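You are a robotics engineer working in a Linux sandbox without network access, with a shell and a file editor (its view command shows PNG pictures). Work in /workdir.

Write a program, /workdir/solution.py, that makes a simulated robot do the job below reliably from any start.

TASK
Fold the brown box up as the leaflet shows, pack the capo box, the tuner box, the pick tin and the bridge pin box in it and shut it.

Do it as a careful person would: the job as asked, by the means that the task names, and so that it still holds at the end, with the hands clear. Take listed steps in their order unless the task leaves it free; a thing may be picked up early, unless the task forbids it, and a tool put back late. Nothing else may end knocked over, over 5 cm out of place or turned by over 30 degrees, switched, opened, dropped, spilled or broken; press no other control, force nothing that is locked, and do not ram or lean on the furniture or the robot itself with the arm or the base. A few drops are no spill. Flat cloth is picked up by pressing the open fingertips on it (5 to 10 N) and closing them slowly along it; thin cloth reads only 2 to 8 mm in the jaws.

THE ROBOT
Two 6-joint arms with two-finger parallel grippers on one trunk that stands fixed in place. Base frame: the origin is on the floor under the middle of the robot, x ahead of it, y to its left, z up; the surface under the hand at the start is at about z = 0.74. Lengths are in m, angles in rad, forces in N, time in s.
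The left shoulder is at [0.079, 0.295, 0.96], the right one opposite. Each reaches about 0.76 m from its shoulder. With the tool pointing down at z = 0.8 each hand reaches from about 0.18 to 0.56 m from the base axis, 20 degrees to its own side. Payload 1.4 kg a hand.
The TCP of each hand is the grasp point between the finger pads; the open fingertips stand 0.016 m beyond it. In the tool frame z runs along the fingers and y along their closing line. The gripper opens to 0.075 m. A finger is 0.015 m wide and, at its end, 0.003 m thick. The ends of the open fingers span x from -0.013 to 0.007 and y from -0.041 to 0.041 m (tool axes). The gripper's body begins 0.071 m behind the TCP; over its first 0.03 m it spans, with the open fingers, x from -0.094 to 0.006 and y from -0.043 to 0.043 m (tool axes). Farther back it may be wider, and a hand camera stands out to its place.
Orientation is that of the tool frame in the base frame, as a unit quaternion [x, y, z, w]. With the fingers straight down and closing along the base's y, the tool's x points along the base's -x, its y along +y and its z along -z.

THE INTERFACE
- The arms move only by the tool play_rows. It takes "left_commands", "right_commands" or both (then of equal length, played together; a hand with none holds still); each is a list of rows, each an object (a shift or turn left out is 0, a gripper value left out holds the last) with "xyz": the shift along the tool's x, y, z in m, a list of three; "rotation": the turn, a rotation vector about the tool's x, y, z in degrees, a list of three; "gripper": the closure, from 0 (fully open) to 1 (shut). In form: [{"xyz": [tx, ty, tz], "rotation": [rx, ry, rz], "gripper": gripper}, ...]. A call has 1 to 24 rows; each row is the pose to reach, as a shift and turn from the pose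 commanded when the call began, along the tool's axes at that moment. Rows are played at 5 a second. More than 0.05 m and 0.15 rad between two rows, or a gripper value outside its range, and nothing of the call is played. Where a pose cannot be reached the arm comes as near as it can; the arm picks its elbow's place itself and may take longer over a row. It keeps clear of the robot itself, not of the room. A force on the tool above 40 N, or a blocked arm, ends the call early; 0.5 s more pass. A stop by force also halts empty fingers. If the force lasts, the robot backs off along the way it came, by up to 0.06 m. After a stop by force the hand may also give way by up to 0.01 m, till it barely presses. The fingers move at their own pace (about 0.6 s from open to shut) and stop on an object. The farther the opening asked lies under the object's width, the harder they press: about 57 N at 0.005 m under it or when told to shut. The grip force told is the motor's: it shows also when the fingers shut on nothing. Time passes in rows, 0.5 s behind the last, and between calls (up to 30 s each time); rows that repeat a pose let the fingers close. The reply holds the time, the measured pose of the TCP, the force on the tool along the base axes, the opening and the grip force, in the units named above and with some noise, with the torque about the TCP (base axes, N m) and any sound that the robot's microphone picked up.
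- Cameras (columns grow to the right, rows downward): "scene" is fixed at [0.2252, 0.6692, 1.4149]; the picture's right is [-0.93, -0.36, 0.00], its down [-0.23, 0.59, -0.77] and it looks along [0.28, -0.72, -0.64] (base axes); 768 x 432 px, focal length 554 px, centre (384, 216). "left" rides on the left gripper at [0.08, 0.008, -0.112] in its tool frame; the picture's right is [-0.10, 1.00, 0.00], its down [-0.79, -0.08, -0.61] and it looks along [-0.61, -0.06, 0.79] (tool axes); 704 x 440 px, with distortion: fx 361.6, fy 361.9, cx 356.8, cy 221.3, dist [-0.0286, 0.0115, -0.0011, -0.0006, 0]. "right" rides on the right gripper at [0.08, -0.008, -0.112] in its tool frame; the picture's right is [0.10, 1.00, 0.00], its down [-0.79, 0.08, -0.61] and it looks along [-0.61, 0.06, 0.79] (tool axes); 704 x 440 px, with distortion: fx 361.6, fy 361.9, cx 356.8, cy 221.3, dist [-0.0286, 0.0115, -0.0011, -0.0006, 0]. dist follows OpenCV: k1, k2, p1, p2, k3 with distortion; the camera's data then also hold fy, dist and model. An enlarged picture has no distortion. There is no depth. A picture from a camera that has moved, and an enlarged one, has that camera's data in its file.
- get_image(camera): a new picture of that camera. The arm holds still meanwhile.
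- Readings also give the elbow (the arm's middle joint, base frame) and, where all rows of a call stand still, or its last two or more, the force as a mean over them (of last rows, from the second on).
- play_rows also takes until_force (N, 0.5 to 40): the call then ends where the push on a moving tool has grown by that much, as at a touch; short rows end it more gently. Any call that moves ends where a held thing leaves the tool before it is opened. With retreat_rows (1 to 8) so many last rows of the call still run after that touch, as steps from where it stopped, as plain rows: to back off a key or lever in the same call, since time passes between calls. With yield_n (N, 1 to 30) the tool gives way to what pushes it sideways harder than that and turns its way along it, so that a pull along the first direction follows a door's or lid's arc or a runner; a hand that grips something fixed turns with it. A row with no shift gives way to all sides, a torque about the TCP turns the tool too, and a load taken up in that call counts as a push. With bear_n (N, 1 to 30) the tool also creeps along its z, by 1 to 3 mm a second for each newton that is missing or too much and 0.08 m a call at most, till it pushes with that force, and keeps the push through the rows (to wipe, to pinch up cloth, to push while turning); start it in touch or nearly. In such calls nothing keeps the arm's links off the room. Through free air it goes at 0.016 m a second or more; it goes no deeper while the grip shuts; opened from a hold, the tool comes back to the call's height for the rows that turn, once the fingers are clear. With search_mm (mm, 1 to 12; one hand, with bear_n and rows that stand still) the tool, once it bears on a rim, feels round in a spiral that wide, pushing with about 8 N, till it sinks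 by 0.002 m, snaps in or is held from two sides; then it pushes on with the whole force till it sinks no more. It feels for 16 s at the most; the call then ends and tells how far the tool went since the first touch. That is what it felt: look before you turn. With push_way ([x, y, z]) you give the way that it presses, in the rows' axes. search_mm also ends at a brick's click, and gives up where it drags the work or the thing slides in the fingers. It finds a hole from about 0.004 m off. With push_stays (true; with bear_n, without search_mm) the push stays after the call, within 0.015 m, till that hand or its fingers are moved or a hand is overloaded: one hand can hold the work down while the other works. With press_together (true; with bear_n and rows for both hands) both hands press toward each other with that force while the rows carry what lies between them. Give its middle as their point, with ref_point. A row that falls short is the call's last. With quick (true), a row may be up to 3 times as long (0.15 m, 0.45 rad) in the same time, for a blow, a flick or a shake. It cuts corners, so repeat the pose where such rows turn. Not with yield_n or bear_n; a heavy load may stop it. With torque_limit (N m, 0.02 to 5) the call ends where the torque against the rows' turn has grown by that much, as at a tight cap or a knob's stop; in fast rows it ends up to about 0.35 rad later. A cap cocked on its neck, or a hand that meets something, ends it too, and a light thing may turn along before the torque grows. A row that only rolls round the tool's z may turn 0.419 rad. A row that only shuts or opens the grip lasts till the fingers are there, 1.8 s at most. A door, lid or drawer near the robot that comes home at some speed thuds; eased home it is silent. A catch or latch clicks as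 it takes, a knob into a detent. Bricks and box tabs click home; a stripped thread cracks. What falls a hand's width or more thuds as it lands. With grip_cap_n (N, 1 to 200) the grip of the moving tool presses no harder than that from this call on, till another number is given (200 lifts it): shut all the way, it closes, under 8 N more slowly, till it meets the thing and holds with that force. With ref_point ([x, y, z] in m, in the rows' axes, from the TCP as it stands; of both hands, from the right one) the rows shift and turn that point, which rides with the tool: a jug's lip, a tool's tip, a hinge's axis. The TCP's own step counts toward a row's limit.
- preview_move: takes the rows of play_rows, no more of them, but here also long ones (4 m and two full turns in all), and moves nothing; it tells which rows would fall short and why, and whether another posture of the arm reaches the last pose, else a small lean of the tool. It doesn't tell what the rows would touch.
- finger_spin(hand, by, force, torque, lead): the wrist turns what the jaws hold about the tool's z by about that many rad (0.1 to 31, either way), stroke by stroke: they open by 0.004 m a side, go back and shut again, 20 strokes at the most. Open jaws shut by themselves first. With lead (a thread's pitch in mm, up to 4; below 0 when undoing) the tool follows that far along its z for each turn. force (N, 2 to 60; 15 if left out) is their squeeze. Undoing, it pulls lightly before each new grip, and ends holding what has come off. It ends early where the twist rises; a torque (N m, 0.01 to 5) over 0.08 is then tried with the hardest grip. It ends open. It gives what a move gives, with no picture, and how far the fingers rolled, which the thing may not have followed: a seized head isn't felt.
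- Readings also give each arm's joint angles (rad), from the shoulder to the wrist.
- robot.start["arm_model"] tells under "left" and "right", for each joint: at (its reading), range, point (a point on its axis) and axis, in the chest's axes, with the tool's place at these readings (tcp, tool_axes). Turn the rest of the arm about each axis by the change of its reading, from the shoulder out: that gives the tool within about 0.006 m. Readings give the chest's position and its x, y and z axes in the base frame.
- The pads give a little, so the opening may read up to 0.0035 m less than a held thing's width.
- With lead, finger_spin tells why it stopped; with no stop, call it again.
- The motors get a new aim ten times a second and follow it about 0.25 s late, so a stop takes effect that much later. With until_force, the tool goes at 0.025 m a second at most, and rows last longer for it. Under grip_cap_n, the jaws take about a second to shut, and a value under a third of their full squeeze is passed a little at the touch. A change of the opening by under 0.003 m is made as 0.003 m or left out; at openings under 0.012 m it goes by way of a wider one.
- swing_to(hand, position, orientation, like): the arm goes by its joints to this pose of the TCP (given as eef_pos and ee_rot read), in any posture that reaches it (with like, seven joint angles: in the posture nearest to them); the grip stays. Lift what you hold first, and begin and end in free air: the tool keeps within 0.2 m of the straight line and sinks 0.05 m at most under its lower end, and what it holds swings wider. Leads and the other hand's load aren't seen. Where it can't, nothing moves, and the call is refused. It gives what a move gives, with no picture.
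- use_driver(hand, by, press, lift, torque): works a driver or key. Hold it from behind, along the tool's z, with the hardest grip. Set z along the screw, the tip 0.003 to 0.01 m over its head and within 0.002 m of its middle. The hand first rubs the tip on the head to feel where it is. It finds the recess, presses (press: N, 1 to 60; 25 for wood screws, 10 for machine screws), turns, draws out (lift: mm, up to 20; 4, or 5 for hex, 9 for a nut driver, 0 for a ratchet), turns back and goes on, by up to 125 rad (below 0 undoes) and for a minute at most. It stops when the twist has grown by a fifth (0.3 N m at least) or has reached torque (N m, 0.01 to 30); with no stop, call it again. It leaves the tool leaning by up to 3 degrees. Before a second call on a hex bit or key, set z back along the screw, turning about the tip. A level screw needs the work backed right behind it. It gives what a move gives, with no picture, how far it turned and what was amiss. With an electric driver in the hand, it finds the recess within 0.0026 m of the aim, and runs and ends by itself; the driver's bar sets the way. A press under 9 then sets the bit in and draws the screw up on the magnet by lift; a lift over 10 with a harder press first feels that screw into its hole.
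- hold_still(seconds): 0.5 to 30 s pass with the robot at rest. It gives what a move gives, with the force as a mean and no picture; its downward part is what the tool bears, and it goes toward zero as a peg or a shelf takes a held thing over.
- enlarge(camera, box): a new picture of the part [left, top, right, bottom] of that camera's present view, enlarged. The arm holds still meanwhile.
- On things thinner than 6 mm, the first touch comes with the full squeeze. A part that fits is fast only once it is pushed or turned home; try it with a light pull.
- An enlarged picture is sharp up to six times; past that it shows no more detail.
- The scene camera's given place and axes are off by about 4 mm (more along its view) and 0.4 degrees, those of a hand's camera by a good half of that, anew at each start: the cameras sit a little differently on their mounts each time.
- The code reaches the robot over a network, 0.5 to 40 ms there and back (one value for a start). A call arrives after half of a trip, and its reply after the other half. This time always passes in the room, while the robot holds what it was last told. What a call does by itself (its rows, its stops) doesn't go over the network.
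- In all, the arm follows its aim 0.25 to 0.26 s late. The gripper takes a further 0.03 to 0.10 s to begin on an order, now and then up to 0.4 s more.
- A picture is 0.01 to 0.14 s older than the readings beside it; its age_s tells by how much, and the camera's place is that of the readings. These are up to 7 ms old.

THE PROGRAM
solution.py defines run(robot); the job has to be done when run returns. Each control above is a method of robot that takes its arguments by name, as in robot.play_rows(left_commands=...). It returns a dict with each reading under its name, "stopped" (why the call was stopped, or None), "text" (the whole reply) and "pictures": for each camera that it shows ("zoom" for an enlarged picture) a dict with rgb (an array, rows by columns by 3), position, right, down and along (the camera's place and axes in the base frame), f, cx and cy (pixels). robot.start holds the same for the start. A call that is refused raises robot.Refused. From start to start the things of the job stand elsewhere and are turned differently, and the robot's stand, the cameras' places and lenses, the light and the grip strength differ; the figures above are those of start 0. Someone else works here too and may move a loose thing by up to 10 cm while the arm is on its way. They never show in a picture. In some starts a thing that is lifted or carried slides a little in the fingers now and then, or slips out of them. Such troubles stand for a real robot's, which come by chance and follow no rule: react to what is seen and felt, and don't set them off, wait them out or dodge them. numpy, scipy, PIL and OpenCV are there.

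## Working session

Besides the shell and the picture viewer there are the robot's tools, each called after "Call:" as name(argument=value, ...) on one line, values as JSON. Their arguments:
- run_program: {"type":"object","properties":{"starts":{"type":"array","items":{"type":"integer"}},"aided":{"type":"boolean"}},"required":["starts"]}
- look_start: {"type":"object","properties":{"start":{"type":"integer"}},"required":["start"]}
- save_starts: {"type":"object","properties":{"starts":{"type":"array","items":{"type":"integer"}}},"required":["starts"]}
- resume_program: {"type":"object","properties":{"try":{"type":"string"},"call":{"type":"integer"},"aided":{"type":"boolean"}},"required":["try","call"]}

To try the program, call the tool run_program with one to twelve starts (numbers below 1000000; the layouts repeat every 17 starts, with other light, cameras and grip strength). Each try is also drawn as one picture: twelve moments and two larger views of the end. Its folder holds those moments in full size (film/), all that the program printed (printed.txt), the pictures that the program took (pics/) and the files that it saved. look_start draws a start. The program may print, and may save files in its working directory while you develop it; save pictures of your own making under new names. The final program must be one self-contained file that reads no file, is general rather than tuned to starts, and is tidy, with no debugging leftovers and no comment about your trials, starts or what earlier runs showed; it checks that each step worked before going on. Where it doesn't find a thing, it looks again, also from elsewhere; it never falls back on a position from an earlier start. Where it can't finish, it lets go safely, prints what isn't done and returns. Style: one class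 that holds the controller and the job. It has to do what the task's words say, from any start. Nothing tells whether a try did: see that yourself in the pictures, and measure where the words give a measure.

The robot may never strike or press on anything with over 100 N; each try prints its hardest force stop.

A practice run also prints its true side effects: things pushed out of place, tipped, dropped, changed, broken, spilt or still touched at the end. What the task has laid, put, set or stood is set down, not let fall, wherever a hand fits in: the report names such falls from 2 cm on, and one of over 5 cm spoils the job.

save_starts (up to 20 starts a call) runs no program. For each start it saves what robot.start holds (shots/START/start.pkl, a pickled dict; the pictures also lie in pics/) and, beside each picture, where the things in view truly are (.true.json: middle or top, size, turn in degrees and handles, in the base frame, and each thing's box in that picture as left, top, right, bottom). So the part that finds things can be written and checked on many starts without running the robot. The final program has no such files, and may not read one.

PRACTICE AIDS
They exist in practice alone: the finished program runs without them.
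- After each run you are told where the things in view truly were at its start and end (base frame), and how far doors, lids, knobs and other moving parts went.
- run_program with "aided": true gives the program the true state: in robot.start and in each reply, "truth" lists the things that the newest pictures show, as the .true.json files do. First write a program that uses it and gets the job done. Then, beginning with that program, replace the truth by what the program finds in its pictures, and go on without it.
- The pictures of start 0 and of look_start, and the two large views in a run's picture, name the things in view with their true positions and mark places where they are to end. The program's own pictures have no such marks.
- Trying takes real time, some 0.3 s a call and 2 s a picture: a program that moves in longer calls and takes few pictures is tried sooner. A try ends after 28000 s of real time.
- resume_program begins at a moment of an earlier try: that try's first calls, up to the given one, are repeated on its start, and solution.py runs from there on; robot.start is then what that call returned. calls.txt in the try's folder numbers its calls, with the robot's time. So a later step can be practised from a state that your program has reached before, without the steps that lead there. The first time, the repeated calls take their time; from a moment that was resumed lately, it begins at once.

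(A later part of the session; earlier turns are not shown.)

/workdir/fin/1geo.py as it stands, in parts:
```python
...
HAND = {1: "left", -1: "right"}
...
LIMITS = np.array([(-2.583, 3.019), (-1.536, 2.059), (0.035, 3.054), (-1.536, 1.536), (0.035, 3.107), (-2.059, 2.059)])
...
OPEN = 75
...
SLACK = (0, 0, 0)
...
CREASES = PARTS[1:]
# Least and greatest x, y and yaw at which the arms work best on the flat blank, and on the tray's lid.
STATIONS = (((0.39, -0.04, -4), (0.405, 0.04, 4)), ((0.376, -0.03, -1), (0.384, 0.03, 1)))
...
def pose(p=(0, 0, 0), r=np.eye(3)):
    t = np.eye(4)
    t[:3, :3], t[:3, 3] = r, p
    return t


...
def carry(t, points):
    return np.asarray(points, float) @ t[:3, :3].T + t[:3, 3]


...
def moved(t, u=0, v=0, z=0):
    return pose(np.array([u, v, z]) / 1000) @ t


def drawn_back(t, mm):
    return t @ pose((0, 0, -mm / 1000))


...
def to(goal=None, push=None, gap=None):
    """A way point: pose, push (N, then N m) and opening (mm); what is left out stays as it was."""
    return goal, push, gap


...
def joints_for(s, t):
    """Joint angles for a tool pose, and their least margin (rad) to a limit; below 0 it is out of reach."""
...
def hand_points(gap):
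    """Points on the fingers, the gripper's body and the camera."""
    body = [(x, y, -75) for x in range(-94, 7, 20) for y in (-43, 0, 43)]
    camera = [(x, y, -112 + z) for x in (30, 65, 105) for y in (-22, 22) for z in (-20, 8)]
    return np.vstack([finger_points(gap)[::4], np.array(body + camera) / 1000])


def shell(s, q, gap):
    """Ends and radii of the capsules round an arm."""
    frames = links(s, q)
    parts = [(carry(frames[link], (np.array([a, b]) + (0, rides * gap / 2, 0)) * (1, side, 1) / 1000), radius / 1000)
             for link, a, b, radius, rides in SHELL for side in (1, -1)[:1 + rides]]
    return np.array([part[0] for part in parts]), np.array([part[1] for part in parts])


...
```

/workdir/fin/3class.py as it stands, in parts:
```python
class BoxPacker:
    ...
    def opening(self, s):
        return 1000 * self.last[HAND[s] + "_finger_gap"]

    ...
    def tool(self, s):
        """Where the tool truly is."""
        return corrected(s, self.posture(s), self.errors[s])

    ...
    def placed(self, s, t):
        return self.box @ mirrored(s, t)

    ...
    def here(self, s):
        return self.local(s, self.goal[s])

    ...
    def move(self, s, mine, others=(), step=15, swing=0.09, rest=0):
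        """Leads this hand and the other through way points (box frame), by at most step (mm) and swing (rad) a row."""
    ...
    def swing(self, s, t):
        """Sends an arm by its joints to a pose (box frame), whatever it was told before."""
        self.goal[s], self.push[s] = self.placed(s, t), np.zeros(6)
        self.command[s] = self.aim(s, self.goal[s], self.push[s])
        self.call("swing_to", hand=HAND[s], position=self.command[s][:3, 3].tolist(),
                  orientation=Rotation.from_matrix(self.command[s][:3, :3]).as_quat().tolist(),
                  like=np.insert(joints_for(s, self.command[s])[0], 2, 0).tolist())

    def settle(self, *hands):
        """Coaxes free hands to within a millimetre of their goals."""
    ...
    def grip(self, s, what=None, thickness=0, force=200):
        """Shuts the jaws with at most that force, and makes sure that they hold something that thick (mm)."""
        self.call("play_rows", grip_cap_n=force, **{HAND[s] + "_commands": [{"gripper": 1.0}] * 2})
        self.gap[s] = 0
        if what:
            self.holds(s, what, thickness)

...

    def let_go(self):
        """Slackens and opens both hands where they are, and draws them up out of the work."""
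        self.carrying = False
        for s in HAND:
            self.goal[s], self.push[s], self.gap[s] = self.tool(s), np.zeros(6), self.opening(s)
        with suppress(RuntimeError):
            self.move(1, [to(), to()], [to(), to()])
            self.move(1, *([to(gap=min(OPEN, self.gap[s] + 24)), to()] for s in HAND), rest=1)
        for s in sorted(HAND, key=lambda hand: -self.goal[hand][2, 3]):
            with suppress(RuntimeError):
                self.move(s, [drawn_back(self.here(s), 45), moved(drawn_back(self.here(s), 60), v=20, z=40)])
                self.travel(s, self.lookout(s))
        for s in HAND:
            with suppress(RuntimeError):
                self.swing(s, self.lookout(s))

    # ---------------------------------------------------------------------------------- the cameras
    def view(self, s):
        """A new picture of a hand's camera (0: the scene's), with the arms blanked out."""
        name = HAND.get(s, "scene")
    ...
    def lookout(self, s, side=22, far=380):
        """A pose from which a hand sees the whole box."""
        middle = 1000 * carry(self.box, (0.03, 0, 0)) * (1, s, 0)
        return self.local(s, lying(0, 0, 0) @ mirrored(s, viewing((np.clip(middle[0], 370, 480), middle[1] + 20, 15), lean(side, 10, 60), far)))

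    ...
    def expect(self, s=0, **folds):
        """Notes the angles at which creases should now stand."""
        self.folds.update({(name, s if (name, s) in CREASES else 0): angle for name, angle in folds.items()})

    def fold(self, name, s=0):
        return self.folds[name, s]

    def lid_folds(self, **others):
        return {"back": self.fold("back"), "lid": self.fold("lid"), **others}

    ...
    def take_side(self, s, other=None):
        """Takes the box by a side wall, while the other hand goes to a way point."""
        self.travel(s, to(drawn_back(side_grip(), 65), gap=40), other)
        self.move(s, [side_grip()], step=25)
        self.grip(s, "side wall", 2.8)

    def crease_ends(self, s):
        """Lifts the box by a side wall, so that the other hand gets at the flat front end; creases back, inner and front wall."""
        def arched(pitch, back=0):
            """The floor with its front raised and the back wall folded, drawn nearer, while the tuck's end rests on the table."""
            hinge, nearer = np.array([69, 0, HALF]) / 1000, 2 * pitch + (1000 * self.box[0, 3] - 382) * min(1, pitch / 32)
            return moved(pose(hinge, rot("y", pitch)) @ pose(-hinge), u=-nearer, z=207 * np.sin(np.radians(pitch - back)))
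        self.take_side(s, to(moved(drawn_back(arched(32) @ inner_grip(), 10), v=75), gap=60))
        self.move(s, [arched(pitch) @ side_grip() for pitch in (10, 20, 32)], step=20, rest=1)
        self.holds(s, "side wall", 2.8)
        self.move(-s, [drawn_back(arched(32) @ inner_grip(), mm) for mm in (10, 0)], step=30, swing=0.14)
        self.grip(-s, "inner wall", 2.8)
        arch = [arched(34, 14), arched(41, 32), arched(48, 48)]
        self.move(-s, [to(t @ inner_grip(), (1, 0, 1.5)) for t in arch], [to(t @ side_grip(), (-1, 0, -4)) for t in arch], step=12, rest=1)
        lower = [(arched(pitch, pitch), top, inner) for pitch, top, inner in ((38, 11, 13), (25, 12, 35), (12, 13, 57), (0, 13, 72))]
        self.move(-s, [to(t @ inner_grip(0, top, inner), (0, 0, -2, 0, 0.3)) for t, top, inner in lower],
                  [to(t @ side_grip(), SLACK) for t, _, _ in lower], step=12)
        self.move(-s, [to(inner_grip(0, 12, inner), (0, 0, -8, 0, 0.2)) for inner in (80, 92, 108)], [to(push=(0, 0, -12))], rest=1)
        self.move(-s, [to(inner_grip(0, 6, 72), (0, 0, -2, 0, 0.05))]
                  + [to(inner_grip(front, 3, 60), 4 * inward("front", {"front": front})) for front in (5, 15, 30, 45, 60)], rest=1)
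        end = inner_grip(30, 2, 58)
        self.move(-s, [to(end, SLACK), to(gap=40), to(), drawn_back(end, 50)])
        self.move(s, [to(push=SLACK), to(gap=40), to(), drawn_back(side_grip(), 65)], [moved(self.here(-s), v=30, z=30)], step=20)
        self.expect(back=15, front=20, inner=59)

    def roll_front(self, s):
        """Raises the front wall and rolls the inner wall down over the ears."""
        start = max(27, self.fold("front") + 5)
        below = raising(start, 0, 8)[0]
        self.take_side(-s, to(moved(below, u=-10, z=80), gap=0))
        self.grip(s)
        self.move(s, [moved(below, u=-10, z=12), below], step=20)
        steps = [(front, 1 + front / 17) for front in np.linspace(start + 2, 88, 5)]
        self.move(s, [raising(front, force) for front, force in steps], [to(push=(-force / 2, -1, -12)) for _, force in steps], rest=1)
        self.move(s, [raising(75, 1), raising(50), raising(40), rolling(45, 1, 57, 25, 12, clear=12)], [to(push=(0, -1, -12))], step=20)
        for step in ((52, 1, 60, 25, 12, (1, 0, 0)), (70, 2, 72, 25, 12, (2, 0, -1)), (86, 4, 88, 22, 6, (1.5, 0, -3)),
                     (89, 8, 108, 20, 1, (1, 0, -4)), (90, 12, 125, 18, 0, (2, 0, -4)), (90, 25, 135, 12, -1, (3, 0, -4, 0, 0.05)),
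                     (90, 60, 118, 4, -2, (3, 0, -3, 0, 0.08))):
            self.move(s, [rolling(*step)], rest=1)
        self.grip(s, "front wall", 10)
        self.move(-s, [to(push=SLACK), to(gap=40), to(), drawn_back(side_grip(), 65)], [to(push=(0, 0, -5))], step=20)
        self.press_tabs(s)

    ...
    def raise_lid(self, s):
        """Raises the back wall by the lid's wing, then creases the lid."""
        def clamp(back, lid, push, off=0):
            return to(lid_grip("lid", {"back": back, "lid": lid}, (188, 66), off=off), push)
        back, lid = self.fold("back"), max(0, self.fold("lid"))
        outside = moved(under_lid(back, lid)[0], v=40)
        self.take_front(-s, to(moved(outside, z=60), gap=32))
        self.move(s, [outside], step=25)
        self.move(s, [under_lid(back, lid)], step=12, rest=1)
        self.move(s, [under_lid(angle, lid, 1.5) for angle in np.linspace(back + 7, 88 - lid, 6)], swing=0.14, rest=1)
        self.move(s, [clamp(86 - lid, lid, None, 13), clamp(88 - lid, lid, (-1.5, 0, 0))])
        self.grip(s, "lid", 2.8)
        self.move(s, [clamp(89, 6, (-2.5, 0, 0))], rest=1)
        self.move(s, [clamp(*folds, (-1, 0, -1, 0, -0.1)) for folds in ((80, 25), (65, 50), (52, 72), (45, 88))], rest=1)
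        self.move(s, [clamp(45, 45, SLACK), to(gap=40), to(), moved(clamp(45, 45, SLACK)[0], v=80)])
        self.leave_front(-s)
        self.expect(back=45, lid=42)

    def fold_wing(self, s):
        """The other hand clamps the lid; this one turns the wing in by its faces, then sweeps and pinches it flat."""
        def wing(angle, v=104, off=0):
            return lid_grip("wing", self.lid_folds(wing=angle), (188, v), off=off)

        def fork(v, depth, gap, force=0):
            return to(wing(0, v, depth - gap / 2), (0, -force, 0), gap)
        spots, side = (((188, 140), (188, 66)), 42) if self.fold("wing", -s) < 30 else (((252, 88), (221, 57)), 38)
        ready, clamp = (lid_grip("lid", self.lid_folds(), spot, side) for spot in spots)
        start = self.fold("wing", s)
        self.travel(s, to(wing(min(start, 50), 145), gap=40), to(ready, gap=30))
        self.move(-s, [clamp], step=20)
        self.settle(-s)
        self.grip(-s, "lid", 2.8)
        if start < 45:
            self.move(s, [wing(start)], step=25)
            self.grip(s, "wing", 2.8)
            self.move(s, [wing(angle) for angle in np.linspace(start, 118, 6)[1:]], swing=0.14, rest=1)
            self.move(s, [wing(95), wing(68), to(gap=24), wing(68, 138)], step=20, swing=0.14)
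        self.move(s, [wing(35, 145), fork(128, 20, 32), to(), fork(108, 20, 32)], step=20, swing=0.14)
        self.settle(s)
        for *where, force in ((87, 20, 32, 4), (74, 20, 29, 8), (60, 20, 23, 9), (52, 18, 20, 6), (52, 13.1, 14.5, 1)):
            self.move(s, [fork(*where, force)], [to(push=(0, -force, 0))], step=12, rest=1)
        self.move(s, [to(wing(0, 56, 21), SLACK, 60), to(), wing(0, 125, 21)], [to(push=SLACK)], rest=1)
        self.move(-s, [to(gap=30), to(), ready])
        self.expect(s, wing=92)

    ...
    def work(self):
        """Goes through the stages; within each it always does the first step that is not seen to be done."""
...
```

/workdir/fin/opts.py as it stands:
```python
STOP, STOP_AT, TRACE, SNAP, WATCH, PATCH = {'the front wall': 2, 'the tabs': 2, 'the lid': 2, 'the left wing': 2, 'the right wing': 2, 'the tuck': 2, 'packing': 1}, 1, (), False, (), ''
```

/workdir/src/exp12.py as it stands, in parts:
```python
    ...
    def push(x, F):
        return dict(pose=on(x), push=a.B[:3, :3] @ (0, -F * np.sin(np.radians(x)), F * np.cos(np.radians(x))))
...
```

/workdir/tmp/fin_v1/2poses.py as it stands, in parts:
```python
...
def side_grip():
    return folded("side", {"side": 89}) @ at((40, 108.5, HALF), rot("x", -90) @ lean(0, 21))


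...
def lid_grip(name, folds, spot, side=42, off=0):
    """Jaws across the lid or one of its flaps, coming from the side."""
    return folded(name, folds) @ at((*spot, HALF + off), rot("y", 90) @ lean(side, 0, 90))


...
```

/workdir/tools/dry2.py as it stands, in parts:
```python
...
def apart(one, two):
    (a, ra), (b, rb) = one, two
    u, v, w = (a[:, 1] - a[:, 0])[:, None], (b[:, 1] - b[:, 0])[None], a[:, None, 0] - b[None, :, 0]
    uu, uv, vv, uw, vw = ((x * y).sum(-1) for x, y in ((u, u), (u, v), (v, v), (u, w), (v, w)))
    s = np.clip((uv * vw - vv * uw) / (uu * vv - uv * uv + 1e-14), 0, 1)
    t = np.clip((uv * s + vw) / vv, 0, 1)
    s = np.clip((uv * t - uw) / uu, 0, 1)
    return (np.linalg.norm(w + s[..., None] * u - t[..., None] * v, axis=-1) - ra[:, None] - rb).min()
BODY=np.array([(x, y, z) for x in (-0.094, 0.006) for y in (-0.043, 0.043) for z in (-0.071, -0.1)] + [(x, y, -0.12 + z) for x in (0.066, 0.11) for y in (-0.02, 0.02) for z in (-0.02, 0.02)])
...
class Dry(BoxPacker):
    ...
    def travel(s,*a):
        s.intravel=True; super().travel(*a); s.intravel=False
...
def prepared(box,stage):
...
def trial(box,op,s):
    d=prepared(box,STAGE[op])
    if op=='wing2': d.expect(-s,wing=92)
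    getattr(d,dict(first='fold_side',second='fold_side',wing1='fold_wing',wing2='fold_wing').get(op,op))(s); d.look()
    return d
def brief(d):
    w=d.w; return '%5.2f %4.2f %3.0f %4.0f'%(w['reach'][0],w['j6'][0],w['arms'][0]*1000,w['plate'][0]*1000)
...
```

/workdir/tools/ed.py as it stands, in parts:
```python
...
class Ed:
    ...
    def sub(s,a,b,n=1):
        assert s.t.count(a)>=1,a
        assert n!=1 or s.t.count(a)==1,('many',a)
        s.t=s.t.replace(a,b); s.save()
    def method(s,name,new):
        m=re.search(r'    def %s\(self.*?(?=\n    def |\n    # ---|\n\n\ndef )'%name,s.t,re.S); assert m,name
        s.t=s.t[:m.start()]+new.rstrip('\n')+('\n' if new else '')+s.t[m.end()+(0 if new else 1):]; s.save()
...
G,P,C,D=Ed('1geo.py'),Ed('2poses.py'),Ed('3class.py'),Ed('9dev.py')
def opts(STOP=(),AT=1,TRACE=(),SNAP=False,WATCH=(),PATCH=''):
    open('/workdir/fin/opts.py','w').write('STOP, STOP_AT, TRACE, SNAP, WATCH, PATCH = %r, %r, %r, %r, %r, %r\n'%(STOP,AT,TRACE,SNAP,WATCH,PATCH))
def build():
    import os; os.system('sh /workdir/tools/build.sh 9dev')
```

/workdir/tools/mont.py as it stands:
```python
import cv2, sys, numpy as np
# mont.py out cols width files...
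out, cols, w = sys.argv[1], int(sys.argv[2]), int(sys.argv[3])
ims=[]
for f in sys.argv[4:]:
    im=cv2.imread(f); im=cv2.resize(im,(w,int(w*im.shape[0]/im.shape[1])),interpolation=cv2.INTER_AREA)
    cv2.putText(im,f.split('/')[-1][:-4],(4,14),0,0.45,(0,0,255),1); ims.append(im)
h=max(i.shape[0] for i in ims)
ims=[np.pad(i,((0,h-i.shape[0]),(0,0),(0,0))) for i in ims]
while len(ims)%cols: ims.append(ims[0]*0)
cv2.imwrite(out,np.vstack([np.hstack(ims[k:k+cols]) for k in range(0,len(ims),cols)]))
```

```bash
cd /workdir && python3 - <<'E'
import sys; sys.path.insert(0,'tools')
from ed import *
C.method('let_go','''    def let_go(self):
        """Slackens and opens both hands where they are, and draws them back, or else sideways, out of the work."""
        self.carrying = False
        for s in HAND:
            self.goal[s], self.push[s], self.gap[s] = self.tool(s), np.zeros(6), self.opening(s)
        with suppress(RuntimeError):
            self.move(1, [to(), to()], [to(), to()])
            self.move(1, *([to(gap=min(OPEN, self.gap[s] + 24)), to()] for s in HAND), rest=1)
        for s in sorted(HAND, key=lambda hand: -self.goal[hand][2, 3]):
            back = drawn_back(self.here(s), 55)
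            if carry(self.placed(s, back), hand_points(self.gap[s]))[:, 0].min() < BODY:
                back = moved(self.here(s), v=90, z=5)
            with suppress(RuntimeError):
                self.move(s, [back, moved(back, v=20, z=40)])
                self.travel(s, self.lookout(s))
        for s in HAND:
            with suppress(RuntimeError):
                self.swing(s, self.lookout(s))
''')
C.sub('''        self.move(s, [arched(pitch) @ side_grip() for pitch in (10, 20, 32)], step=20, rest=1)
''','''        self.box[0, 3] = max(self.box[0, 3], ROLLING)
        self.move(s, [arched(pitch) @ side_grip() for pitch in (10, 20, 32)], step=20, rest=1)
''')
C.sub('''        self.take_side(-s, to(moved(below, u=-10, z=80), gap=0))
        self.grip(s)
''','''        self.take_side(-s, to(moved(below, u=max(0, 1000 * (ROLLING - self.box[0, 3])) - 10, z=80), gap=0))
        self.box[0, 3] = max(self.box[0, 3], ROLLING)
        self.move(-s, [side_grip()])
        self.grip(s)
''')
G.sub('# Least and greatest x','ROLLING = 0.405  # the least x of the box that leaves a hand room before its front wall\n# Least and greatest x')
opts({"the right wing":2,"the tuck":1},1,("the right wing",),True,("back","lid","wing"))
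build()
E
python3 tools/dry2.py one 0.405 0.03 -4 crease_ends roll_front; python3 tools/dry2.py one 0.405 -0.03 4 crease_ends roll_front
```

```text
crease_ends t=35 reach 0.131 crease_ends:978 1 [0.43 0.75 1.16 1.4  1.49 0.36]; j6 1.230 crease_ends:988 -1; arms 0.025 crease_ends:991; plate 0.014 crease_ends:985 -1; hit 0.081 take_side:966 1 ('floor', 0); low 0.082 take_side:966 1;
roll_front t=52 reach 0.415 roll_front:1003 1 [ 0.98  0.18  2.64 -0.22  1.72 -0.78]; j6 1.063 press_tabs:1034 1; arms 0.007 press_tabs:1035; plate 0.006 roll_front:1003 1; hit 0.081 take_side:966 -1 ('floor', 0); low 0.082 take_side:966 -1;
crease_ends t=36 reach 0.112 crease_ends:978 1 [0.55 0.81 1.05 1.42 1.45 0.62]; j6 0.916 crease_ends:988 -1; arms 0.024 crease_ends:988; plate 0.022 crease_ends:985 -1; hit 0.081 take_side:966 1 ('floor', 0); low 0.082 take_side:966 1;
roll_front t=50 reach 0.617 look:52 -1 [ 0.29  0.06  1.88  0.92  1.25 -0.74]; j6 1.316 look:52 -1; arms 0.007 press_tabs:1035; plate 0.008 roll_front:1003 1; hit 0.081 take_side:966 -1 ('floor', 0); low 0.082 take_side:966 -1;
```

Call:
resume_program(try="078_start1", call=219, aided=true)

```text
start 1: the program ran to its end; ended at 427 s after 27 calls; force stops 0; side effects: none; picture: runs/079_start1/film.png
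truly, at the start (base frame, m): brown box middle [0.463, 0.014, 0.741], turned -99.0 degrees; capo box middle [0.412, 0.232, 0.749], turned -27.0 degrees; brown box inside top [0.465, 0.014, 0.743], turned -99.0 degrees; tuner box middle [0.37, -0.255, 0.749], turned 92.0 degrees; pick tin middle [0.611, 0.182, 0.748], turned -154.0 degrees; bridge pin box middle [0.57, -0.189, 0.748], turned -2.0 degrees; brown box left front ear middle [0.386, 0.136, 0.741], turned to -0.0 degrees (shut 90.0, open 0.0); brown box inner wall middle [0.321, 0.035, 0.741], turned to 0.0 degrees (shut 90.0, open 0.0); brown box wall top middle [0.347, 0.031, 0.741], turned to -0.0 degrees (shut 90.0, open 0.0); brown box front wall middle [0.372, 0.028, 0.741], turned to -0.0 degrees (shut 90.0, open 0.0); brown box left side middle [0.479, 0.122, 0.741], turned to 0.0 degrees (shut 90.0, open 0.0); patch lead middle [0.353, -0.45, 0.743]; power lead middle [0.353, -0.538, 0.743]; power lead middle [0.353, -0.362, 0.743]; brown box right front ear middle [0.353, -0.08, 0.741], turned to -0.0 degrees (shut 90.0, open 0.0); patch plug middle [0.47, -0.471, 0.747], turned -90.0 degrees
truly, at the end (base frame, m): brown box middle [0.393, -0.016, 0.741], turned -100.0 degrees; capo box middle [0.412, 0.232, 0.749], turned -27.0 degrees; brown box inside top [0.395, -0.016, 0.743], turned -100.0 degrees; tuner box middle [0.37, -0.255, 0.749], turned 92.0 degrees; pick tin middle [0.611, 0.182, 0.748], turned -154.0 degrees; bridge pin box middle [0.57, -0.189, 0.748], turned -2.0 degrees; brown box right lid wing middle [0.501, -0.134, 0.831], turned to 0.8 degrees (shut 90.0, open 0.0); brown box right side middle [0.379, -0.101, 0.764], turned to 89.6 degrees (shut 90.0, open 0.0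); brown box left front ear middle [0.338, 0.053, 0.765], turned to 89.6 degrees (shut 90.0, open 0.0); brown box left side middle [0.408, 0.07, 0.764], turned to 88.9 degrees (shut 90.0, open 0.0); brown box right back ear middle [0.45, -0.087, 0.764], turned to 84.7 degrees (shut 90.0, open 0.0); brown box wall top middle [0.328, -0.005, 0.787], turned to 78.5 degrees (shut 90.0, open 0.0); brown box lid flap middle [0.54, -0.04, 0.907], turned to 0.8 degrees (shut 90.0, open 0.0); brown box left lid wing middle [0.515, 0.047, 0.835], turned to 88.2 degrees (shut 90.0, open 0.0); brown box lid middle [0.517, -0.037, 0.828], turned to 39.6 degrees (shut 90.0, open 0.0); brown box inner wall middle [0.332, -0.005, 0.766], turned to 100.4 degrees (shut 90.0, open 0.0)
truly, parts that move: brown box left front ear turns from 90 (shut) to 0 (open) degrees: -0 at the start, -0 to 90.7 on the way, 89.6 at the end; brown box inner wall turns from 90 (shut) to 0 (open) degrees: 0 at the start, 0 to 130 on the way, 100.4 at the end; brown box wall top turns from 90 (shut) to 0 (open) degrees: -0 at the start, -0 to 82.5 on the way, 78.5 at the end; brown box front wall turns from 90 (shut) to 0 (open) degrees: -0 at the start, -0 to 90.7 on the way, 89.5 at the end; brown box left side turns from 90 (shut) to 0 (open) degrees: 0 at the start, 0 to 89.1 on the way, 88.9 at the end; brown box right front ear turns from 90 (shut) to 0 (open) degrees: -0 at the start, -0 to 90.7 on the way, 89.6 at the end; brown box left back ear turns from 90 (shut) to 0 (open) degrees: 85.6 at the start, 85.5 to 90 on the way, 85.9 at the end; brown box back wall turns from 90 (shut) to 0 (open) degrees: 15.8 at the start, 13 to 48.8 on the way, 33.7 at the end
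look[219] t=403 cpu 0.8 box 390 -5 -1.9 off -1 -5 0 front=88 top=83(78) inner=105(100) back=43 lid=39 tuck=-4(1) Lside=93(89) Rside=93(90) Lfear=87(90) Rfear=87 Lbear=86 Rbear=85 Lwing=96(88)
== the right wing (-1,)
  travel:724 c223 t=407 box 391 0 z741 yaw -2 tilt 0 Lwing=89 lid=39 back=43
         l tip [ 99.  91. 127.] err [-22.   3. -42.] gap 30.1 | r tip [110. 142. 106.] err [-2. -3.  0.] gap 40.0
  fold_wing:1100 c224 t=408 box 396 -13 z742 yaw -9 tilt 0 Lwing=89 lid=43 back=35
         l tip [120.  57. 143.] err [4. 0. 5.] gap 30.1 | r tip [111. 142. 106.] err [-1. -3.  0.] gap 40.0
Trouble with the right wing: the lid is not in the left hand
  let_go:764 c232 t=414 box 393 -15 z741 yaw -10 tilt 0 Lwing=89 lid=44 back=34
         l tip [122.  54. 139.] err [ 2. -1.  3.] gap 0.0 | r tip [111. 142. 105.] err [-0. -0. -1.] gap 40.0
  let_go:765 c234 t=415 box 393 -16 z742 yaw -10 tilt 1 Lwing=89 lid=40 back=34
         l tip [122.  54. 137.] err [ 2. -1.  1.] gap 24.0 | r tip [110. 140. 105.] err [-0. -1. -1.] gap 64.0
  let_go:771 c236 t=417 box 393 -16 z741 yaw -10 tilt 0 Lwing=88 lid=40 back=34
         l tip [109. 112. 121.] err [-16.   2. -98.] gap 24.0 | r tip [110. 140. 105.] err [-0. -1. -1.] gap 64.0
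  travel:724 c238 t=420 box 393 -16 z741 yaw -10 tilt 0 lid=40 back=34 Lwing=88
         l tip [-46. 148. 194.] err [-0. -0. -2.] gap 24.0 | r tip [110. 140. 105.] err [-0. -1. -1.] gap 64.0
  let_go:771 c239 t=422 box 393 -16 z741 yaw -10 tilt 0 lid=40 Lwing=88
         l tip [-45. 147. 194.] err [ 1. -1. -1.] gap 24.0 | r tip [130. 195. 187.] err [13. -4.  0.] gap 64.0
  travel:724 c241 t=423 box 393 -16 z741 yaw -10 tilt 0 Lwing=88
         l tip [-45. 147. 194.] err [ 1. -2. -1.] gap 24.0 | r tip [-37. 152. 196.] err [-1. -1.  0.] gap 64.0
look[243] t=427 cpu 0.8 box 393 -22 -9.9 off -0 -6 0 front=90 top=83(78) inner=107 back=34 lid=40 Lside=92(89) Rside=93(90) Lfear=85(90) Rfear=86(90) Lbear=86 Rbear=85 Lwing=91(88)
stop before the right wing
end c246 t=427 box 393 -16 z741 yaw -10 tilt 0 Lwing=88 lid=40
```

```bash
cd /workdir && cat > tmp/d2.py <<'E'
import sys; sys.path.insert(0,'/workdir/tools')
from dry2 import *
np.set_printoptions(suppress=True,precision=2)
print(LIMITS.T)
for x in (0.39,0.38,0.37,0.36):
  for back,lid in ((43,39),(45,42),(48,46)):
    d=prepared((x,-0.005,-2),7); d.expect(back=back,lid=lid)
    for spot in ((252,88),(221,57)):
        t=d.placed(1,lid_grip("lid",d.lid_folds(),spot,38)); print(x,back,lid,spot,*joints_for(1,t), t[:3,2], t[:3,3])
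E
python3 tmp/d2.py; python3 tools/mont.py tmp/m.png 2 700 $(ls runs/079_start1/pics/*zoom*.png | head -2)
```

```text
[[-2.58 -1.54  0.04 -1.54  0.04 -2.06]
 [ 3.02  2.06  3.05  1.54  3.11  2.06]]
0.39 43 39 (252, 88) [ 0.29  1.1   0.43  1.55  0.9  -1.24] -0.04887917726381641 [-0.13 -0.61 -0.78] [0.52 0.09 0.92]
0.39 43 39 (221, 57) [ 0.36  1.04  0.67  1.32  0.9  -1.16] -0.0008262412927978469 [-0.13 -0.61 -0.78] [0.51 0.06 0.89]
0.39 45 42 (252, 88) [ 0.31  0.81  0.95  1.22  0.92 -1.22] 0.10119435390767151 [-0.06 -0.61 -0.79] [0.5  0.09 0.92]
0.39 45 42 (221, 57) [ 0.37  0.84  1.03  1.07  0.93 -1.15] 0.13929333308059982 [-0.06 -0.61 -0.79] [0.5  0.06 0.89]
0.39 48 46 (252, 88) [ 0.33  0.58  1.33  0.93  0.96 -1.2 ] 0.3164276883613498 [ 0.03 -0.62 -0.79] [0.48 0.09 0.92]
0.39 48 46 (221, 57) [ 0.4   0.64  1.37  0.8   0.98 -1.13] 0.3389661601859542 [ 0.03 -0.62 -0.79] [0.48 0.06 0.89]
0.38 43 39 (252, 88) [ 0.3   0.98  0.66  1.43  0.9  -1.23] -0.002919767589168454 [-0.13 -0.61 -0.78] [0.51 0.09 0.92]
0.38 43 39 (221, 57) [ 0.36  0.96  0.81  1.25  0.9  -1.15] 0.04549685888177529 [-0.13 -0.61 -0.78] [0.5  0.06 0.89]
0.38 45 42 (252, 88) [ 0.32  0.76  1.05  1.17  0.92 -1.22] 0.14644751447967674 [-0.06 -0.61 -0.79] [0.49 0.09 0.92]
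0.38 45 42 (221, 57) [ 0.38  0.79  1.12  1.02  0.94 -1.14] 0.1849879948618391 [-0.06 -0.61 -0.79] [0.49 0.06 0.89]
0.38 48 46 (252, 88) [ 0.34  0.54  1.4   0.91  0.96 -1.2 ] 0.36059461748294996 [ 0.03 -0.62 -0.79] [0.47 0.09 0.92]
0.38 48 46 (221, 57) [ 0.41  0.6   1.43  0.77  0.98 -1.12] 0.3836893189295254 [ 0.03 -0.62 -0.79] [0.47 0.06 0.89]
0.37 43 39 (252, 88) [ 0.31  0.9   0.81  1.36  0.9  -1.22] 0.04288545003619082 [-0.13 -0.61 -0.78] [0.5  0.09 0.92]
0.37 43 39 (221, 57) [ 0.37  0.9   0.93  1.19  0.91 -1.14] 0.09167586652372828 [-0.13 -0.61 -0.78] [0.49 0.06 0.89]
0.37 45 42 (252, 88) [ 0.32  0.71  1.13  1.13  0.92 -1.21] 0.19150903220872095 [-0.06 -0.61 -0.79] [0.48 0.09 0.92]
0.37 45 42 (221, 57) [ 0.39  0.74  1.2   0.98  0.94 -1.13] 0.2305039418012772 [-0.06 -0.61 -0.79] [0.48 0.06 0.89]
0.37 48 46 (252, 88) [ 0.35  0.5   1.46  0.88  0.97 -1.19] 0.4045056779699799 [ 0.03 -0.62 -0.79] [0.46 0.09 0.92]
0.37 48 46 (221, 57) [ 0.42  0.57  1.49  0.74  0.99 -1.11] 0.42817551343700355 [ 0.03 -0.62 -0.79] [0.46 0.06 0.89]
0.36 43 39 (252, 88) [ 0.31  0.83  0.92  1.3   0.9  -1.22] 0.08852791150050277 [-0.13 -0.61 -0.78] [0.49 0.09 0.92]
0.36 43 39 (221, 57) [ 0.38  0.84  1.03  1.14  0.91 -1.13] 0.1377024508979427 [-0.13 -0.61 -0.78] [0.48 0.06 0.89]
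0.36 45 42 (252, 88) [ 0.33  0.66  1.21  1.1   0.93 -1.2 ] 0.23636775498768525 [-0.06 -0.61 -0.79] [0.47 0.09 0.92]
0.36 45 42 (221, 57) [ 0.4   0.7   1.27  0.95  0.94 -1.12] 0.2758303736408979 [-0.06 -0.61 -0.79] [0.47 0.06 0.89]
0.36 48 46 (252, 88) [ 0.36  0.47  1.52  0.85  0.97 -1.18] 0.4481449551693592 [ 0.03 -0.62 -0.79] [0.45 0.09 0.92]
0.36 48 46 (221, 57) [ 0.43  0.53  1.55  0.71  0.99 -1.1 ] 0.4724095628800931 [ 0.03 -0.62 -0.79] [0.45 0.06 0.89]
```

View /workdir/tmp/m.png

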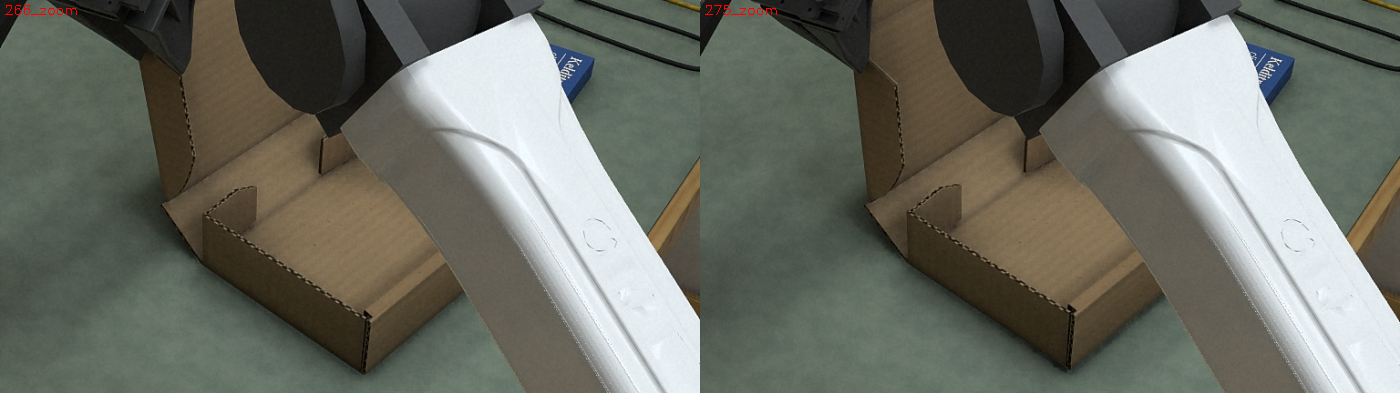

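```bash
cd /workdir && cat > tmp/d3.py <<'E'
import sys; sys.path.insert(0,'/workdir/tools')
from dry2 import *
np.set_printoptions(suppress=True,precision=2)
ops=sys.argv[1:]
print(ops)
for x in (0.35,0.36,0.37,0.38):
  for y,yaw in ((0.0,0),(0.03,3),(0.03,-3)):
    print(x,y,'%2d'%yaw,*['| '+' / '.join(brief(trial((x,y,yaw),op,s)) for s in HAND) for op in ops])
E
python3 tmp/d3.py raise_lid wing1 wing2; python3 tmp/d3.py fold_tuck shut
```

```text
['raise_lid', 'wing1', 'wing2']
0.35 0.0  0 |  0.41 0.71  46   76 /  0.41 0.71  46   76 |  0.47 0.71  31   60 /  0.47 0.71  31   60 |  0.32 0.71   1   60 /  0.32 0.71   1   60
0.35 0.03  3 |  0.35 0.67  46   79 /  0.32 0.75  46   72 |  0.38 0.67  31   52 /  0.39 0.68  31   68 |  0.24 0.67   1   52 /  0.39 0.74   1   68
0.35 0.03 -3 |  0.33 0.56  46   72 /  0.48 0.87  46   79 |  0.43 0.56  37   68 /  0.44 0.57  26   52 |  0.35 0.56   5   68 /  0.29 0.75  -1   52
0.36 0.0  0 |  0.36 0.71  46   86 /  0.36 0.71  46   86 |  0.43 0.70  32   70 /  0.43 0.70  32   70 |  0.28 0.70   2   70 /  0.28 0.70   2   70
0.36 0.03  3 |  0.39 0.66  46   89 /  0.27 0.74  46   82 |  0.33 0.66  32   62 /  0.34 0.68  32   78 |  0.19 0.66   2   62 /  0.34 0.74   2   78
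0.36 0.03 -3 |  0.28 0.55  46   82 /  0.43 0.86  46   89 |  0.39 0.55  38   78 /  0.39 0.57  27   62 |  0.31 0.55   6   78 /  0.24 0.75  -1   62
0.37 0.0  0 |  0.31 0.70  46   95 /  0.31 0.70  46   95 |  0.38 0.70  33   80 /  0.38 0.70  33   80 |  0.23 0.70   2   80 /  0.23 0.70   2   80
0.37 0.03  3 |  0.38 0.66  46   97 /  0.22 0.73  46   92 |  0.29 0.66  33   72 /  0.30 0.68  33   88 |  0.15 0.66   2   72 /  0.30 0.73   2   88
0.37 0.03 -3 |  0.23 0.55  46   92 /  0.38 0.85  46   98 |  0.34 0.55  39   88 /  0.34 0.57  28   72 |  0.26 0.55   7   88 /  0.20 0.74  -0   72
0.38 0.0  0 |  0.26 0.70  46  105 /  0.26 0.70  46  105 |  0.33 0.69  33   90 /  0.33 0.69  33   90 |  0.19 0.69   3   90 /  0.19 0.69   3   90
0.38 0.03  3 |  0.33 0.66  46  106 /  0.17 0.73  46  102 |  0.24 0.66  34   82 /  0.25 0.67  33   98 |  0.10 0.66   3   82 /  0.25 0.72   3   98
0.38 0.03 -3 |  0.18 0.55  46  102 /  0.33 0.85  46  106 |  0.29 0.55  39   98 /  0.29 0.56  28   82 |  0.22 0.55   7   98 /  0.15 0.73  -0   82
['fold_tuck', 'shut']
0.35 0.0  0 |  0.03 0.54  86   76 /  0.03 0.54  86   76 |  0.29 1.37  26   -6 /  0.29 1.37  26   -6
0.35 0.03  3 | -0.03 0.54  86   79 /  0.10 0.55  86   72 |  0.34 1.36  26   -7 /  0.21 1.36  26   -4
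0.35 0.03 -3 |  0.05 0.48  81   72 /  0.03 0.56  89   79 |  0.16 1.38  26   -4 /  0.35 1.27  26   -7
0.36 0.0  0 |  0.06 0.54  86   86 /  0.06 0.54  86   86 |  0.24 1.35  26    0 /  0.24 1.35  26    0
0.36 0.03  3 |  0.00 0.54  86   89 /  0.13 0.55  87   82 |  0.30 1.34  26    0 /  0.16 1.35  26    0
0.36 0.03 -3 |  0.08 0.48  82   82 /  0.06 0.56  89   89 |  0.11 1.36  26    0 /  0.30 1.25  26    0
0.37 0.0  0 |  0.09 0.54  87   95 /  0.09 0.54  87   95 |  0.19 1.33  26    4 /  0.19 1.33  26    4
0.37 0.03  3 |  0.04 0.54  87   97 /  0.16 0.54  87   92 |  0.25 1.31  26    2 /  0.11 1.34  26    7
0.37 0.03 -3 |  0.11 0.47  82   92 /  0.09 0.56  89   98 |  0.06 1.35  26    7 /  0.25 1.22  26    2
0.38 0.0  0 |  0.12 0.54  88  105 /  0.12 0.54  88  105 |  0.14 1.31  26   13 /  0.14 1.31  26   13
0.38 0.03  3 |  0.07 0.54  88  106 /  0.19 0.54  88  102 |  0.20 1.29  26   12 /  0.06 1.32  26   14
0.38 0.03 -3 |  0.15 0.47  83  102 /  0.12 0.55  89  106 |  0.01 1.34  26   14 /  0.20 1.20  26   12
```

```bash
cd /workdir && python3 - <<'E'
import sys; sys.path.insert(0,'tools')
from ed import *
C.sub('''            return lid_grip("wing", self.lid_folds(wing=angle), (188, v), off=off)
''','''            return lid_grip("wing", {**upright, "wing": angle}, (188, v), off=off)
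''')
C.sub('''        ready, clamp = (lid_grip("lid", self.lid_folds(), spot, side) for spot in spots)
        start = self.fold("wing", s)
        self.travel(s, to(wing(min(start, 50), 145), gap=40), to(ready, gap=30))
        self.move(-s, [clamp], step=20)
        self.settle(-s)
        self.grip(-s, "lid", 2.8)
''','''        start, upright = self.fold("wing", s), self.lid_folds(lid=max(self.fold("lid"), 90 - self.fold("back")))
        clamp = lid_grip("lid", upright, spots[1], side)
        ready, near = (pose(lid_grip("lid", self.lid_folds(), spot, side)[:3, 3], clamp[:3, :3]) for spot in spots)
        self.travel(s, to(wing(min(start, 50), 145), gap=40), to(ready, gap=30))
        self.move(-s, [near], step=20)
        self.settle(-s)
        self.grip(-s, "lid", 2.8)
        self.move(-s, [clamp])
''')
C.sub('''        self.move(-s, [to(gap=30), to(), ready])
''','''        self.move(-s, [near, to(gap=30), to(), ready])
''')
C.sub('((80, 25), (65, 50), (52, 72), (45, 88))','((80, 25), (65, 50), (52, 72), (45, 94))')
C.sub('clamp(45, 45, SLACK), to(gap=40), to(), moved(clamp(45, 45, SLACK)[0], v=80)','clamp(44, 48, SLACK), to(gap=40), to(), moved(clamp(44, 48, SLACK)[0], v=80)')
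C.sub('self.expect(back=45, lid=42)','self.expect(back=43, lid=47)')
opts({"the right wing":2,"the tuck":2,"packing":1},1,("the right wing","the tuck"),False,("back","lid","wing","tuck"))
build()
E
```

```text
(no output)
```

Call:
resume_program(try="078_start1", call=219, aided=true)

```text
start 1: the program ran to its end; ended at 448 s after 37 calls; force stops 0; side effects: none; picture: runs/080_start1/film.png
truly, at the start (base frame, m): brown box middle [0.463, 0.014, 0.741], turned -99.0 degrees; capo box middle [0.412, 0.232, 0.749], turned -27.0 degrees; brown box inside top [0.465, 0.014, 0.743], turned -99.0 degrees; tuner box middle [0.37, -0.255, 0.749], turned 92.0 degrees; pick tin middle [0.611, 0.182, 0.748], turned -154.0 degrees; bridge pin box middle [0.57, -0.189, 0.748], turned -2.0 degrees; brown box left front ear middle [0.386, 0.136, 0.741], turned to -0.0 degrees (shut 90.0, open 0.0); brown box inner wall middle [0.321, 0.035, 0.741], turned to 0.0 degrees (shut 90.0, open 0.0); brown box wall top middle [0.347, 0.031, 0.741], turned to -0.0 degrees (shut 90.0, open 0.0); brown box front wall middle [0.372, 0.028, 0.741], turned to -0.0 degrees (shut 90.0, open 0.0); brown box left side middle [0.479, 0.122, 0.741], turned to 0.0 degrees (shut 90.0, open 0.0); patch lead middle [0.353, -0.45, 0.743]; power lead middle [0.353, -0.538, 0.743]; power lead middle [0.353, -0.362, 0.743]; brown box right front ear middle [0.353, -0.08, 0.741], turned to -0.0 degrees (shut 90.0, open 0.0); patch plug middle [0.47, -0.471, 0.747], turned -90.0 degrees
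truly, at the end (base frame, m): brown box middle [0.375, 0.038, 0.741], turned -80.0 degrees; capo box middle [0.412, 0.232, 0.749], turned -27.0 degrees; brown box inside top [0.377, 0.038, 0.743], turned -80.0 degrees; tuner box middle [0.37, -0.255, 0.749], turned 92.0 degrees; pick tin middle [0.611, 0.182, 0.748], turned -154.0 degrees; bridge pin box middle [0.57, -0.189, 0.748], turned -2.0 degrees; brown box left lid wing middle [0.472, 0.139, 0.835], turned to 83.8 degrees (shut 90.0, open 0.0); brown box wall top middle [0.31, 0.027, 0.787], turned to 78.5 degrees (shut 90.0, open 0.0); brown box left side middle [0.361, 0.123, 0.764], turned to 89.4 degrees (shut 90.0, open 0.0); brown box lid flap middle [0.526, 0.063, 0.905], turned to -0.5 degrees (shut 90.0, open 0.0); brown box left front ear middle [0.301, 0.084, 0.764], turned to 89.6 degrees (shut 90.0, open 0.0); brown box right side middle [0.39, -0.048, 0.764], turned to 89.6 degrees (shut 90.0, open 0.0); brown box right lid wing middle [0.504, -0.033, 0.834], turned to 56.9 degrees (shut 90.0, open 0.0); brown box inner wall middle [0.314, 0.027, 0.766], turned to 100.4 degrees (shut 90.0, open 0.0); brown box front wall middle [0.307, 0.026, 0.764], turned to 89.5 degrees (shut 90.0, open 0.0); brown box left back ear middle [0.432, 0.11, 0.764], turned to 85.9 degrees (shut 90.0, open 0.0)
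truly, parts that move: brown box left front ear turns from 90 (shut) to 0 (open) degrees: -0 at the start, -0 to 89.6 on the way, 89.6 at the end; brown box inner wall turns from 90 (shut) to 0 (open) degrees: 0 at the start, 0 to 100.4 on the way, 100.4 at the end; brown box wall top turns from 90 (shut) to 0 (open) degrees: -0 at the start, -0 to 78.5 on the way, 78.5 at the end; brown box front wall turns from 90 (shut) to 0 (open) degrees: -0 at the start, -0 to 89.5 on the way, 89.5 at the end; brown box left side turns from 90 (shut) to 0 (open) degrees: 0 at the start, 0 to 89.4 on the way, 89.4 at the end; brown box right front ear turns from 90 (shut) to 0 (open) degrees: -0 at the start, -0 to 89.6 on the way, 89.6 at the end; brown box left lid wing turns from 90 (shut) to 0 (open) degrees: 88.5 at the start, 83.8 to 91.3 on the way, 83.8 at the end; brown box right lid wing turns from 90 (shut) to 0 (open) degrees: 0.8 at the start, -1 to 111.3 on the way, 56.9 at the end
93(90) Lfear=87(90) Rfear=87 Lbear=86 Rbear=85 Lwing=96(88)
== the right wing (-1,)
  travel:724 c223 t=406 box 391 0 z741 yaw -2 tilt 0 Lwing=88 lid=38 back=43
         l tip [122.  86. 170.] err [ 0. -2.  2.] gap 30.1 | r tip [ 98. 143. 105.] err [-4. -2. -1.] gap 40.0
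  fold_wing:1101 c224 t=407 box 391 0 z741 yaw -2 tilt 0 Lwing=88 lid=38 back=43
         l tip [114.  53. 141.] err [-4. -4.  3.] gap 30.1 | r tip [ 99. 143. 105.] err [-3. -2. -1.] gap 40.0
  fold_wing:1104 c231 t=413 box 395 -1 z742 yaw -2 tilt 0 Lwing=88 lid=46 back=45
         l tip [104.  55. 140.] err [ 2. -2.  1.] gap 2.2 | r tip [ 99. 143. 105.] err [-3. -2. -2.] gap 40.0
  fold_wing:1106 c232 t=414 box 395 -2 z742 yaw -2 tilt 0 Lwing=88 lid=46 back=45
         l tip [104.  55. 141.] err [ 2. -2.  2.] gap 2.2 | r tip [ 98. 100. 106.] err [-4. -4. -0.] gap 40.0
   >> call 234 t=418.6 right hand out of reach, approached as far as the arm can: row 15 (row 15: the arm would meet the other arm; short by 0.003 m and 0.087 rad)
Trouble with the right wing: a pose was out of reach
  let_go:764 c235 t=420 box 392 2 z742 yaw -3 tilt 0 Rwing=111 Lwing=88 tuck=-3 lid=47 back=44
         l tip [101.  54. 141.] err [-1. -1.  1.] gap 2.2 | r tip [ 82.  75. 107.] err [-2.  0.  0.] gap 2.0
  let_go:765 c236 t=421 box 393 9 z741 yaw 0 tilt 0 Rwing=62 Lwing=88 lid=42 back=44
         l tip [101.  54. 138.] err [-1. -2. -1.] gap 26.2 | r tip [ 81.  75. 107.] err [-3.  1. -0.] gap 26.2
   >> call 237 t=421.4 left hand out of reach, approached as far as the arm can: row 1 (row 1: the arm would meet the other arm; short by 0.019 m and 0.017 rad)
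  let_go:771 c238 t=423 box 393 10 z741 yaw 0 tilt 0 Lwing=88 lid=42 Rwing=57 back=44
         l tip [104.  57. 144.] err [  2. -53. -79.] gap 26.2 | r tip [ 50.  73. 185.] err [-0. -7. -3.] gap 26.0
  travel:724 c239 t=427 box 393 10 z741 yaw 0 tilt 0 Lwing=88 lid=42 back=44 Rwing=57
         l tip [103.  57. 144.] err [  1. -53. -79.] gap 26.2 | r tip [-34. 146. 193.] err [ 2. -7. -2.] gap 26.0
look[241] t=431 cpu 0.7 box 345 31 32.4 off -0 -6 -1 front=91 top=84(78) inner=106 back=45 lid=40 Lside=93(89) Rside=91 Lfear=86 Rfear=85 Lbear=86 Rbear=87 Lwing=87 Rwing=59
== placing the tray (1,)
look[250] t=448 cpu 1.0 box 376 33 9.4 off 1 -5 -1 front=89 top=84(78) inner=105(100) back=33 lid=39 Lside=92 Rside=93(90) Lfear=86(90) Rfear=86 Lbear=86 Rbear=87 Lwing=87(84) Rwing=58
stop before the right wing
end c256 t=448 box 375 38 z741 yaw 10 tilt 0 Lwing=84 Rwing=57
```

```bash
cd /workdir && cat > tmp/d4.py <<'E'
import sys; sys.path.insert(0,'/workdir/tools')
from dry2 import *
np.set_printoptions(suppress=True,precision=2)
def pairs(one,two):
    (a, ra), (b, rb) = one, two
    D=np.array([[apart((a[i:i+1],ra[i:i+1]),(b[j:j+1],rb[j:j+1])) for j in range(len(b))] for i in range(len(a))])
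    i,j=np.unravel_index(D.argmin(),D.shape); return round(D.min()*1000),i,j
d=prepared((0.39,-0.005,-2),7); F={"back":43,"lid":47}
s=-1
for cs,spot in ((38,(221,57)),(48,(221,57)),(55,(224,60))):
  c=d.placed(-s,lid_grip("lid",F,spot,cs))
  for side in (42,52,60,68):
    print(cs,'%.2f'%joints_for(-s,c)[1],side,end=': ')
    for ang in (0,60,90,105,118):
        t=d.placed(s,lid_grip("wing",{**F,"wing":ang},(188,104),side))
        print(pairs(shell(s,joints_for(s,t)[0],3),shell(-s,joints_for(-s,c)[0],3)),'%.2f'%joints_for(s,t)[1],end=' | ')
    print()
E
python3 tmp/d4.py
```

```text
38 0.22 42: (97, np.int64(4), np.int64(3)) 0.43 | (82, np.int64(4), np.int64(3)) 0.94 | (59, np.int64(11), np.int64(5)) 0.83 | (28, np.int64(11), np.int64(5)) 0.68 | (1, np.int64(11), np.int64(5)) 0.52 | 
38 0.22 52: (117, np.int64(5), np.int64(2)) 0.49 | (93, np.int64(4), np.int64(3)) 0.79 | (76, np.int64(11), np.int64(5)) 0.92 | (42, np.int64(11), np.int64(5)) 0.81 | (14, np.int64(11), np.int64(5)) 0.61 | 
38 0.22 60: (133, np.int64(2), np.int64(3)) 0.51 | (105, np.int64(4), np.int64(3)) 0.65 | (82, np.int64(4), np.int64(3)) 0.79 | (58, np.int64(11), np.int64(5)) 0.69 | (24, np.int64(11), np.int64(6)) 0.55 | 
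38 0.22 68: (149, np.int64(2), np.int64(3)) 0.37 | (117, np.int64(4), np.int64(3)) 0.54 | (89, np.int64(4), np.int64(3)) 0.69 | (73, np.int64(4), np.int64(3)) 0.58 | (35, np.int64(11), np.int64(6)) 0.41 | 
48 0.31 42: (116, np.int64(4), np.int64(3)) 0.43 | (101, np.int64(4), np.int64(3)) 0.94 | (74, np.int64(11), np.int64(5)) 0.83 | (41, np.int64(11), np.int64(5)) 0.68 | (11, np.int64(11), np.int64(5)) 0.52 | 
48 0.31 52: (136, np.int64(4), np.int64(3)) 0.49 | (112, np.int64(4), np.int64(3)) 0.79 | (90, np.int64(11), np.int64(5)) 0.92 | (52, np.int64(11), np.int64(5)) 0.81 | (18, np.int64(11), np.int64(5)) 0.61 | 
48 0.31 60: (149, np.int64(2), np.int64(3)) 0.51 | (123, np.int64(4), np.int64(3)) 0.65 | (100, np.int64(6), np.int64(3)) 0.79 | (66, np.int64(11), np.int64(5)) 0.69 | (32, np.int64(11), np.int64(5)) 0.55 | 
48 0.31 68: (150, np.int64(2), np.int64(3)) 0.37 | (135, np.int64(4), np.int64(3)) 0.54 | (106, np.int64(4), np.int64(3)) 0.69 | (84, np.int64(6), np.int64(3)) 0.58 | (43, np.int64(11), np.int64(6)) 0.41 | 
55 0.36 42: (129, np.int64(5), np.int64(2)) 0.43 | (114, np.int64(4), np.int64(3)) 0.94 | (88, np.int64(11), np.int64(5)) 0.83 | (54, np.int64(11), np.int64(5)) 0.68 | (23, np.int64(11), np.int64(5)) 0.52 | 
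55 0.36 52: (148, np.int64(2), np.int64(3)) 0.49 | (126, np.int64(4), np.int64(3)) 0.79 | (102, np.int64(11), np.int64(5)) 0.92 | (63, np.int64(11), np.int64(5)) 0.81 | (26, np.int64(11), np.int64(5)) 0.61 | 
55 0.36 60: (152, np.int64(2), np.int64(3)) 0.51 | (137, np.int64(2), np.int64(3)) 0.65 | (109, np.int64(6), np.int64(3)) 0.79 | (76, np.int64(11), np.int64(5)) 0.69 | (37, np.int64(11), np.int64(5)) 0.55 | 
55 0.36 68: (154, np.int64(2), np.int64(3)) 0.37 | (140, np.int64(2), np.int64(3)) 0.54 | (116, np.int64(6), np.int64(3)) 0.69 | (91, np.int64(6), np.int64(3)) 0.58 | (51, np.int64(11), np.int64(6)) 0.41 | 
```

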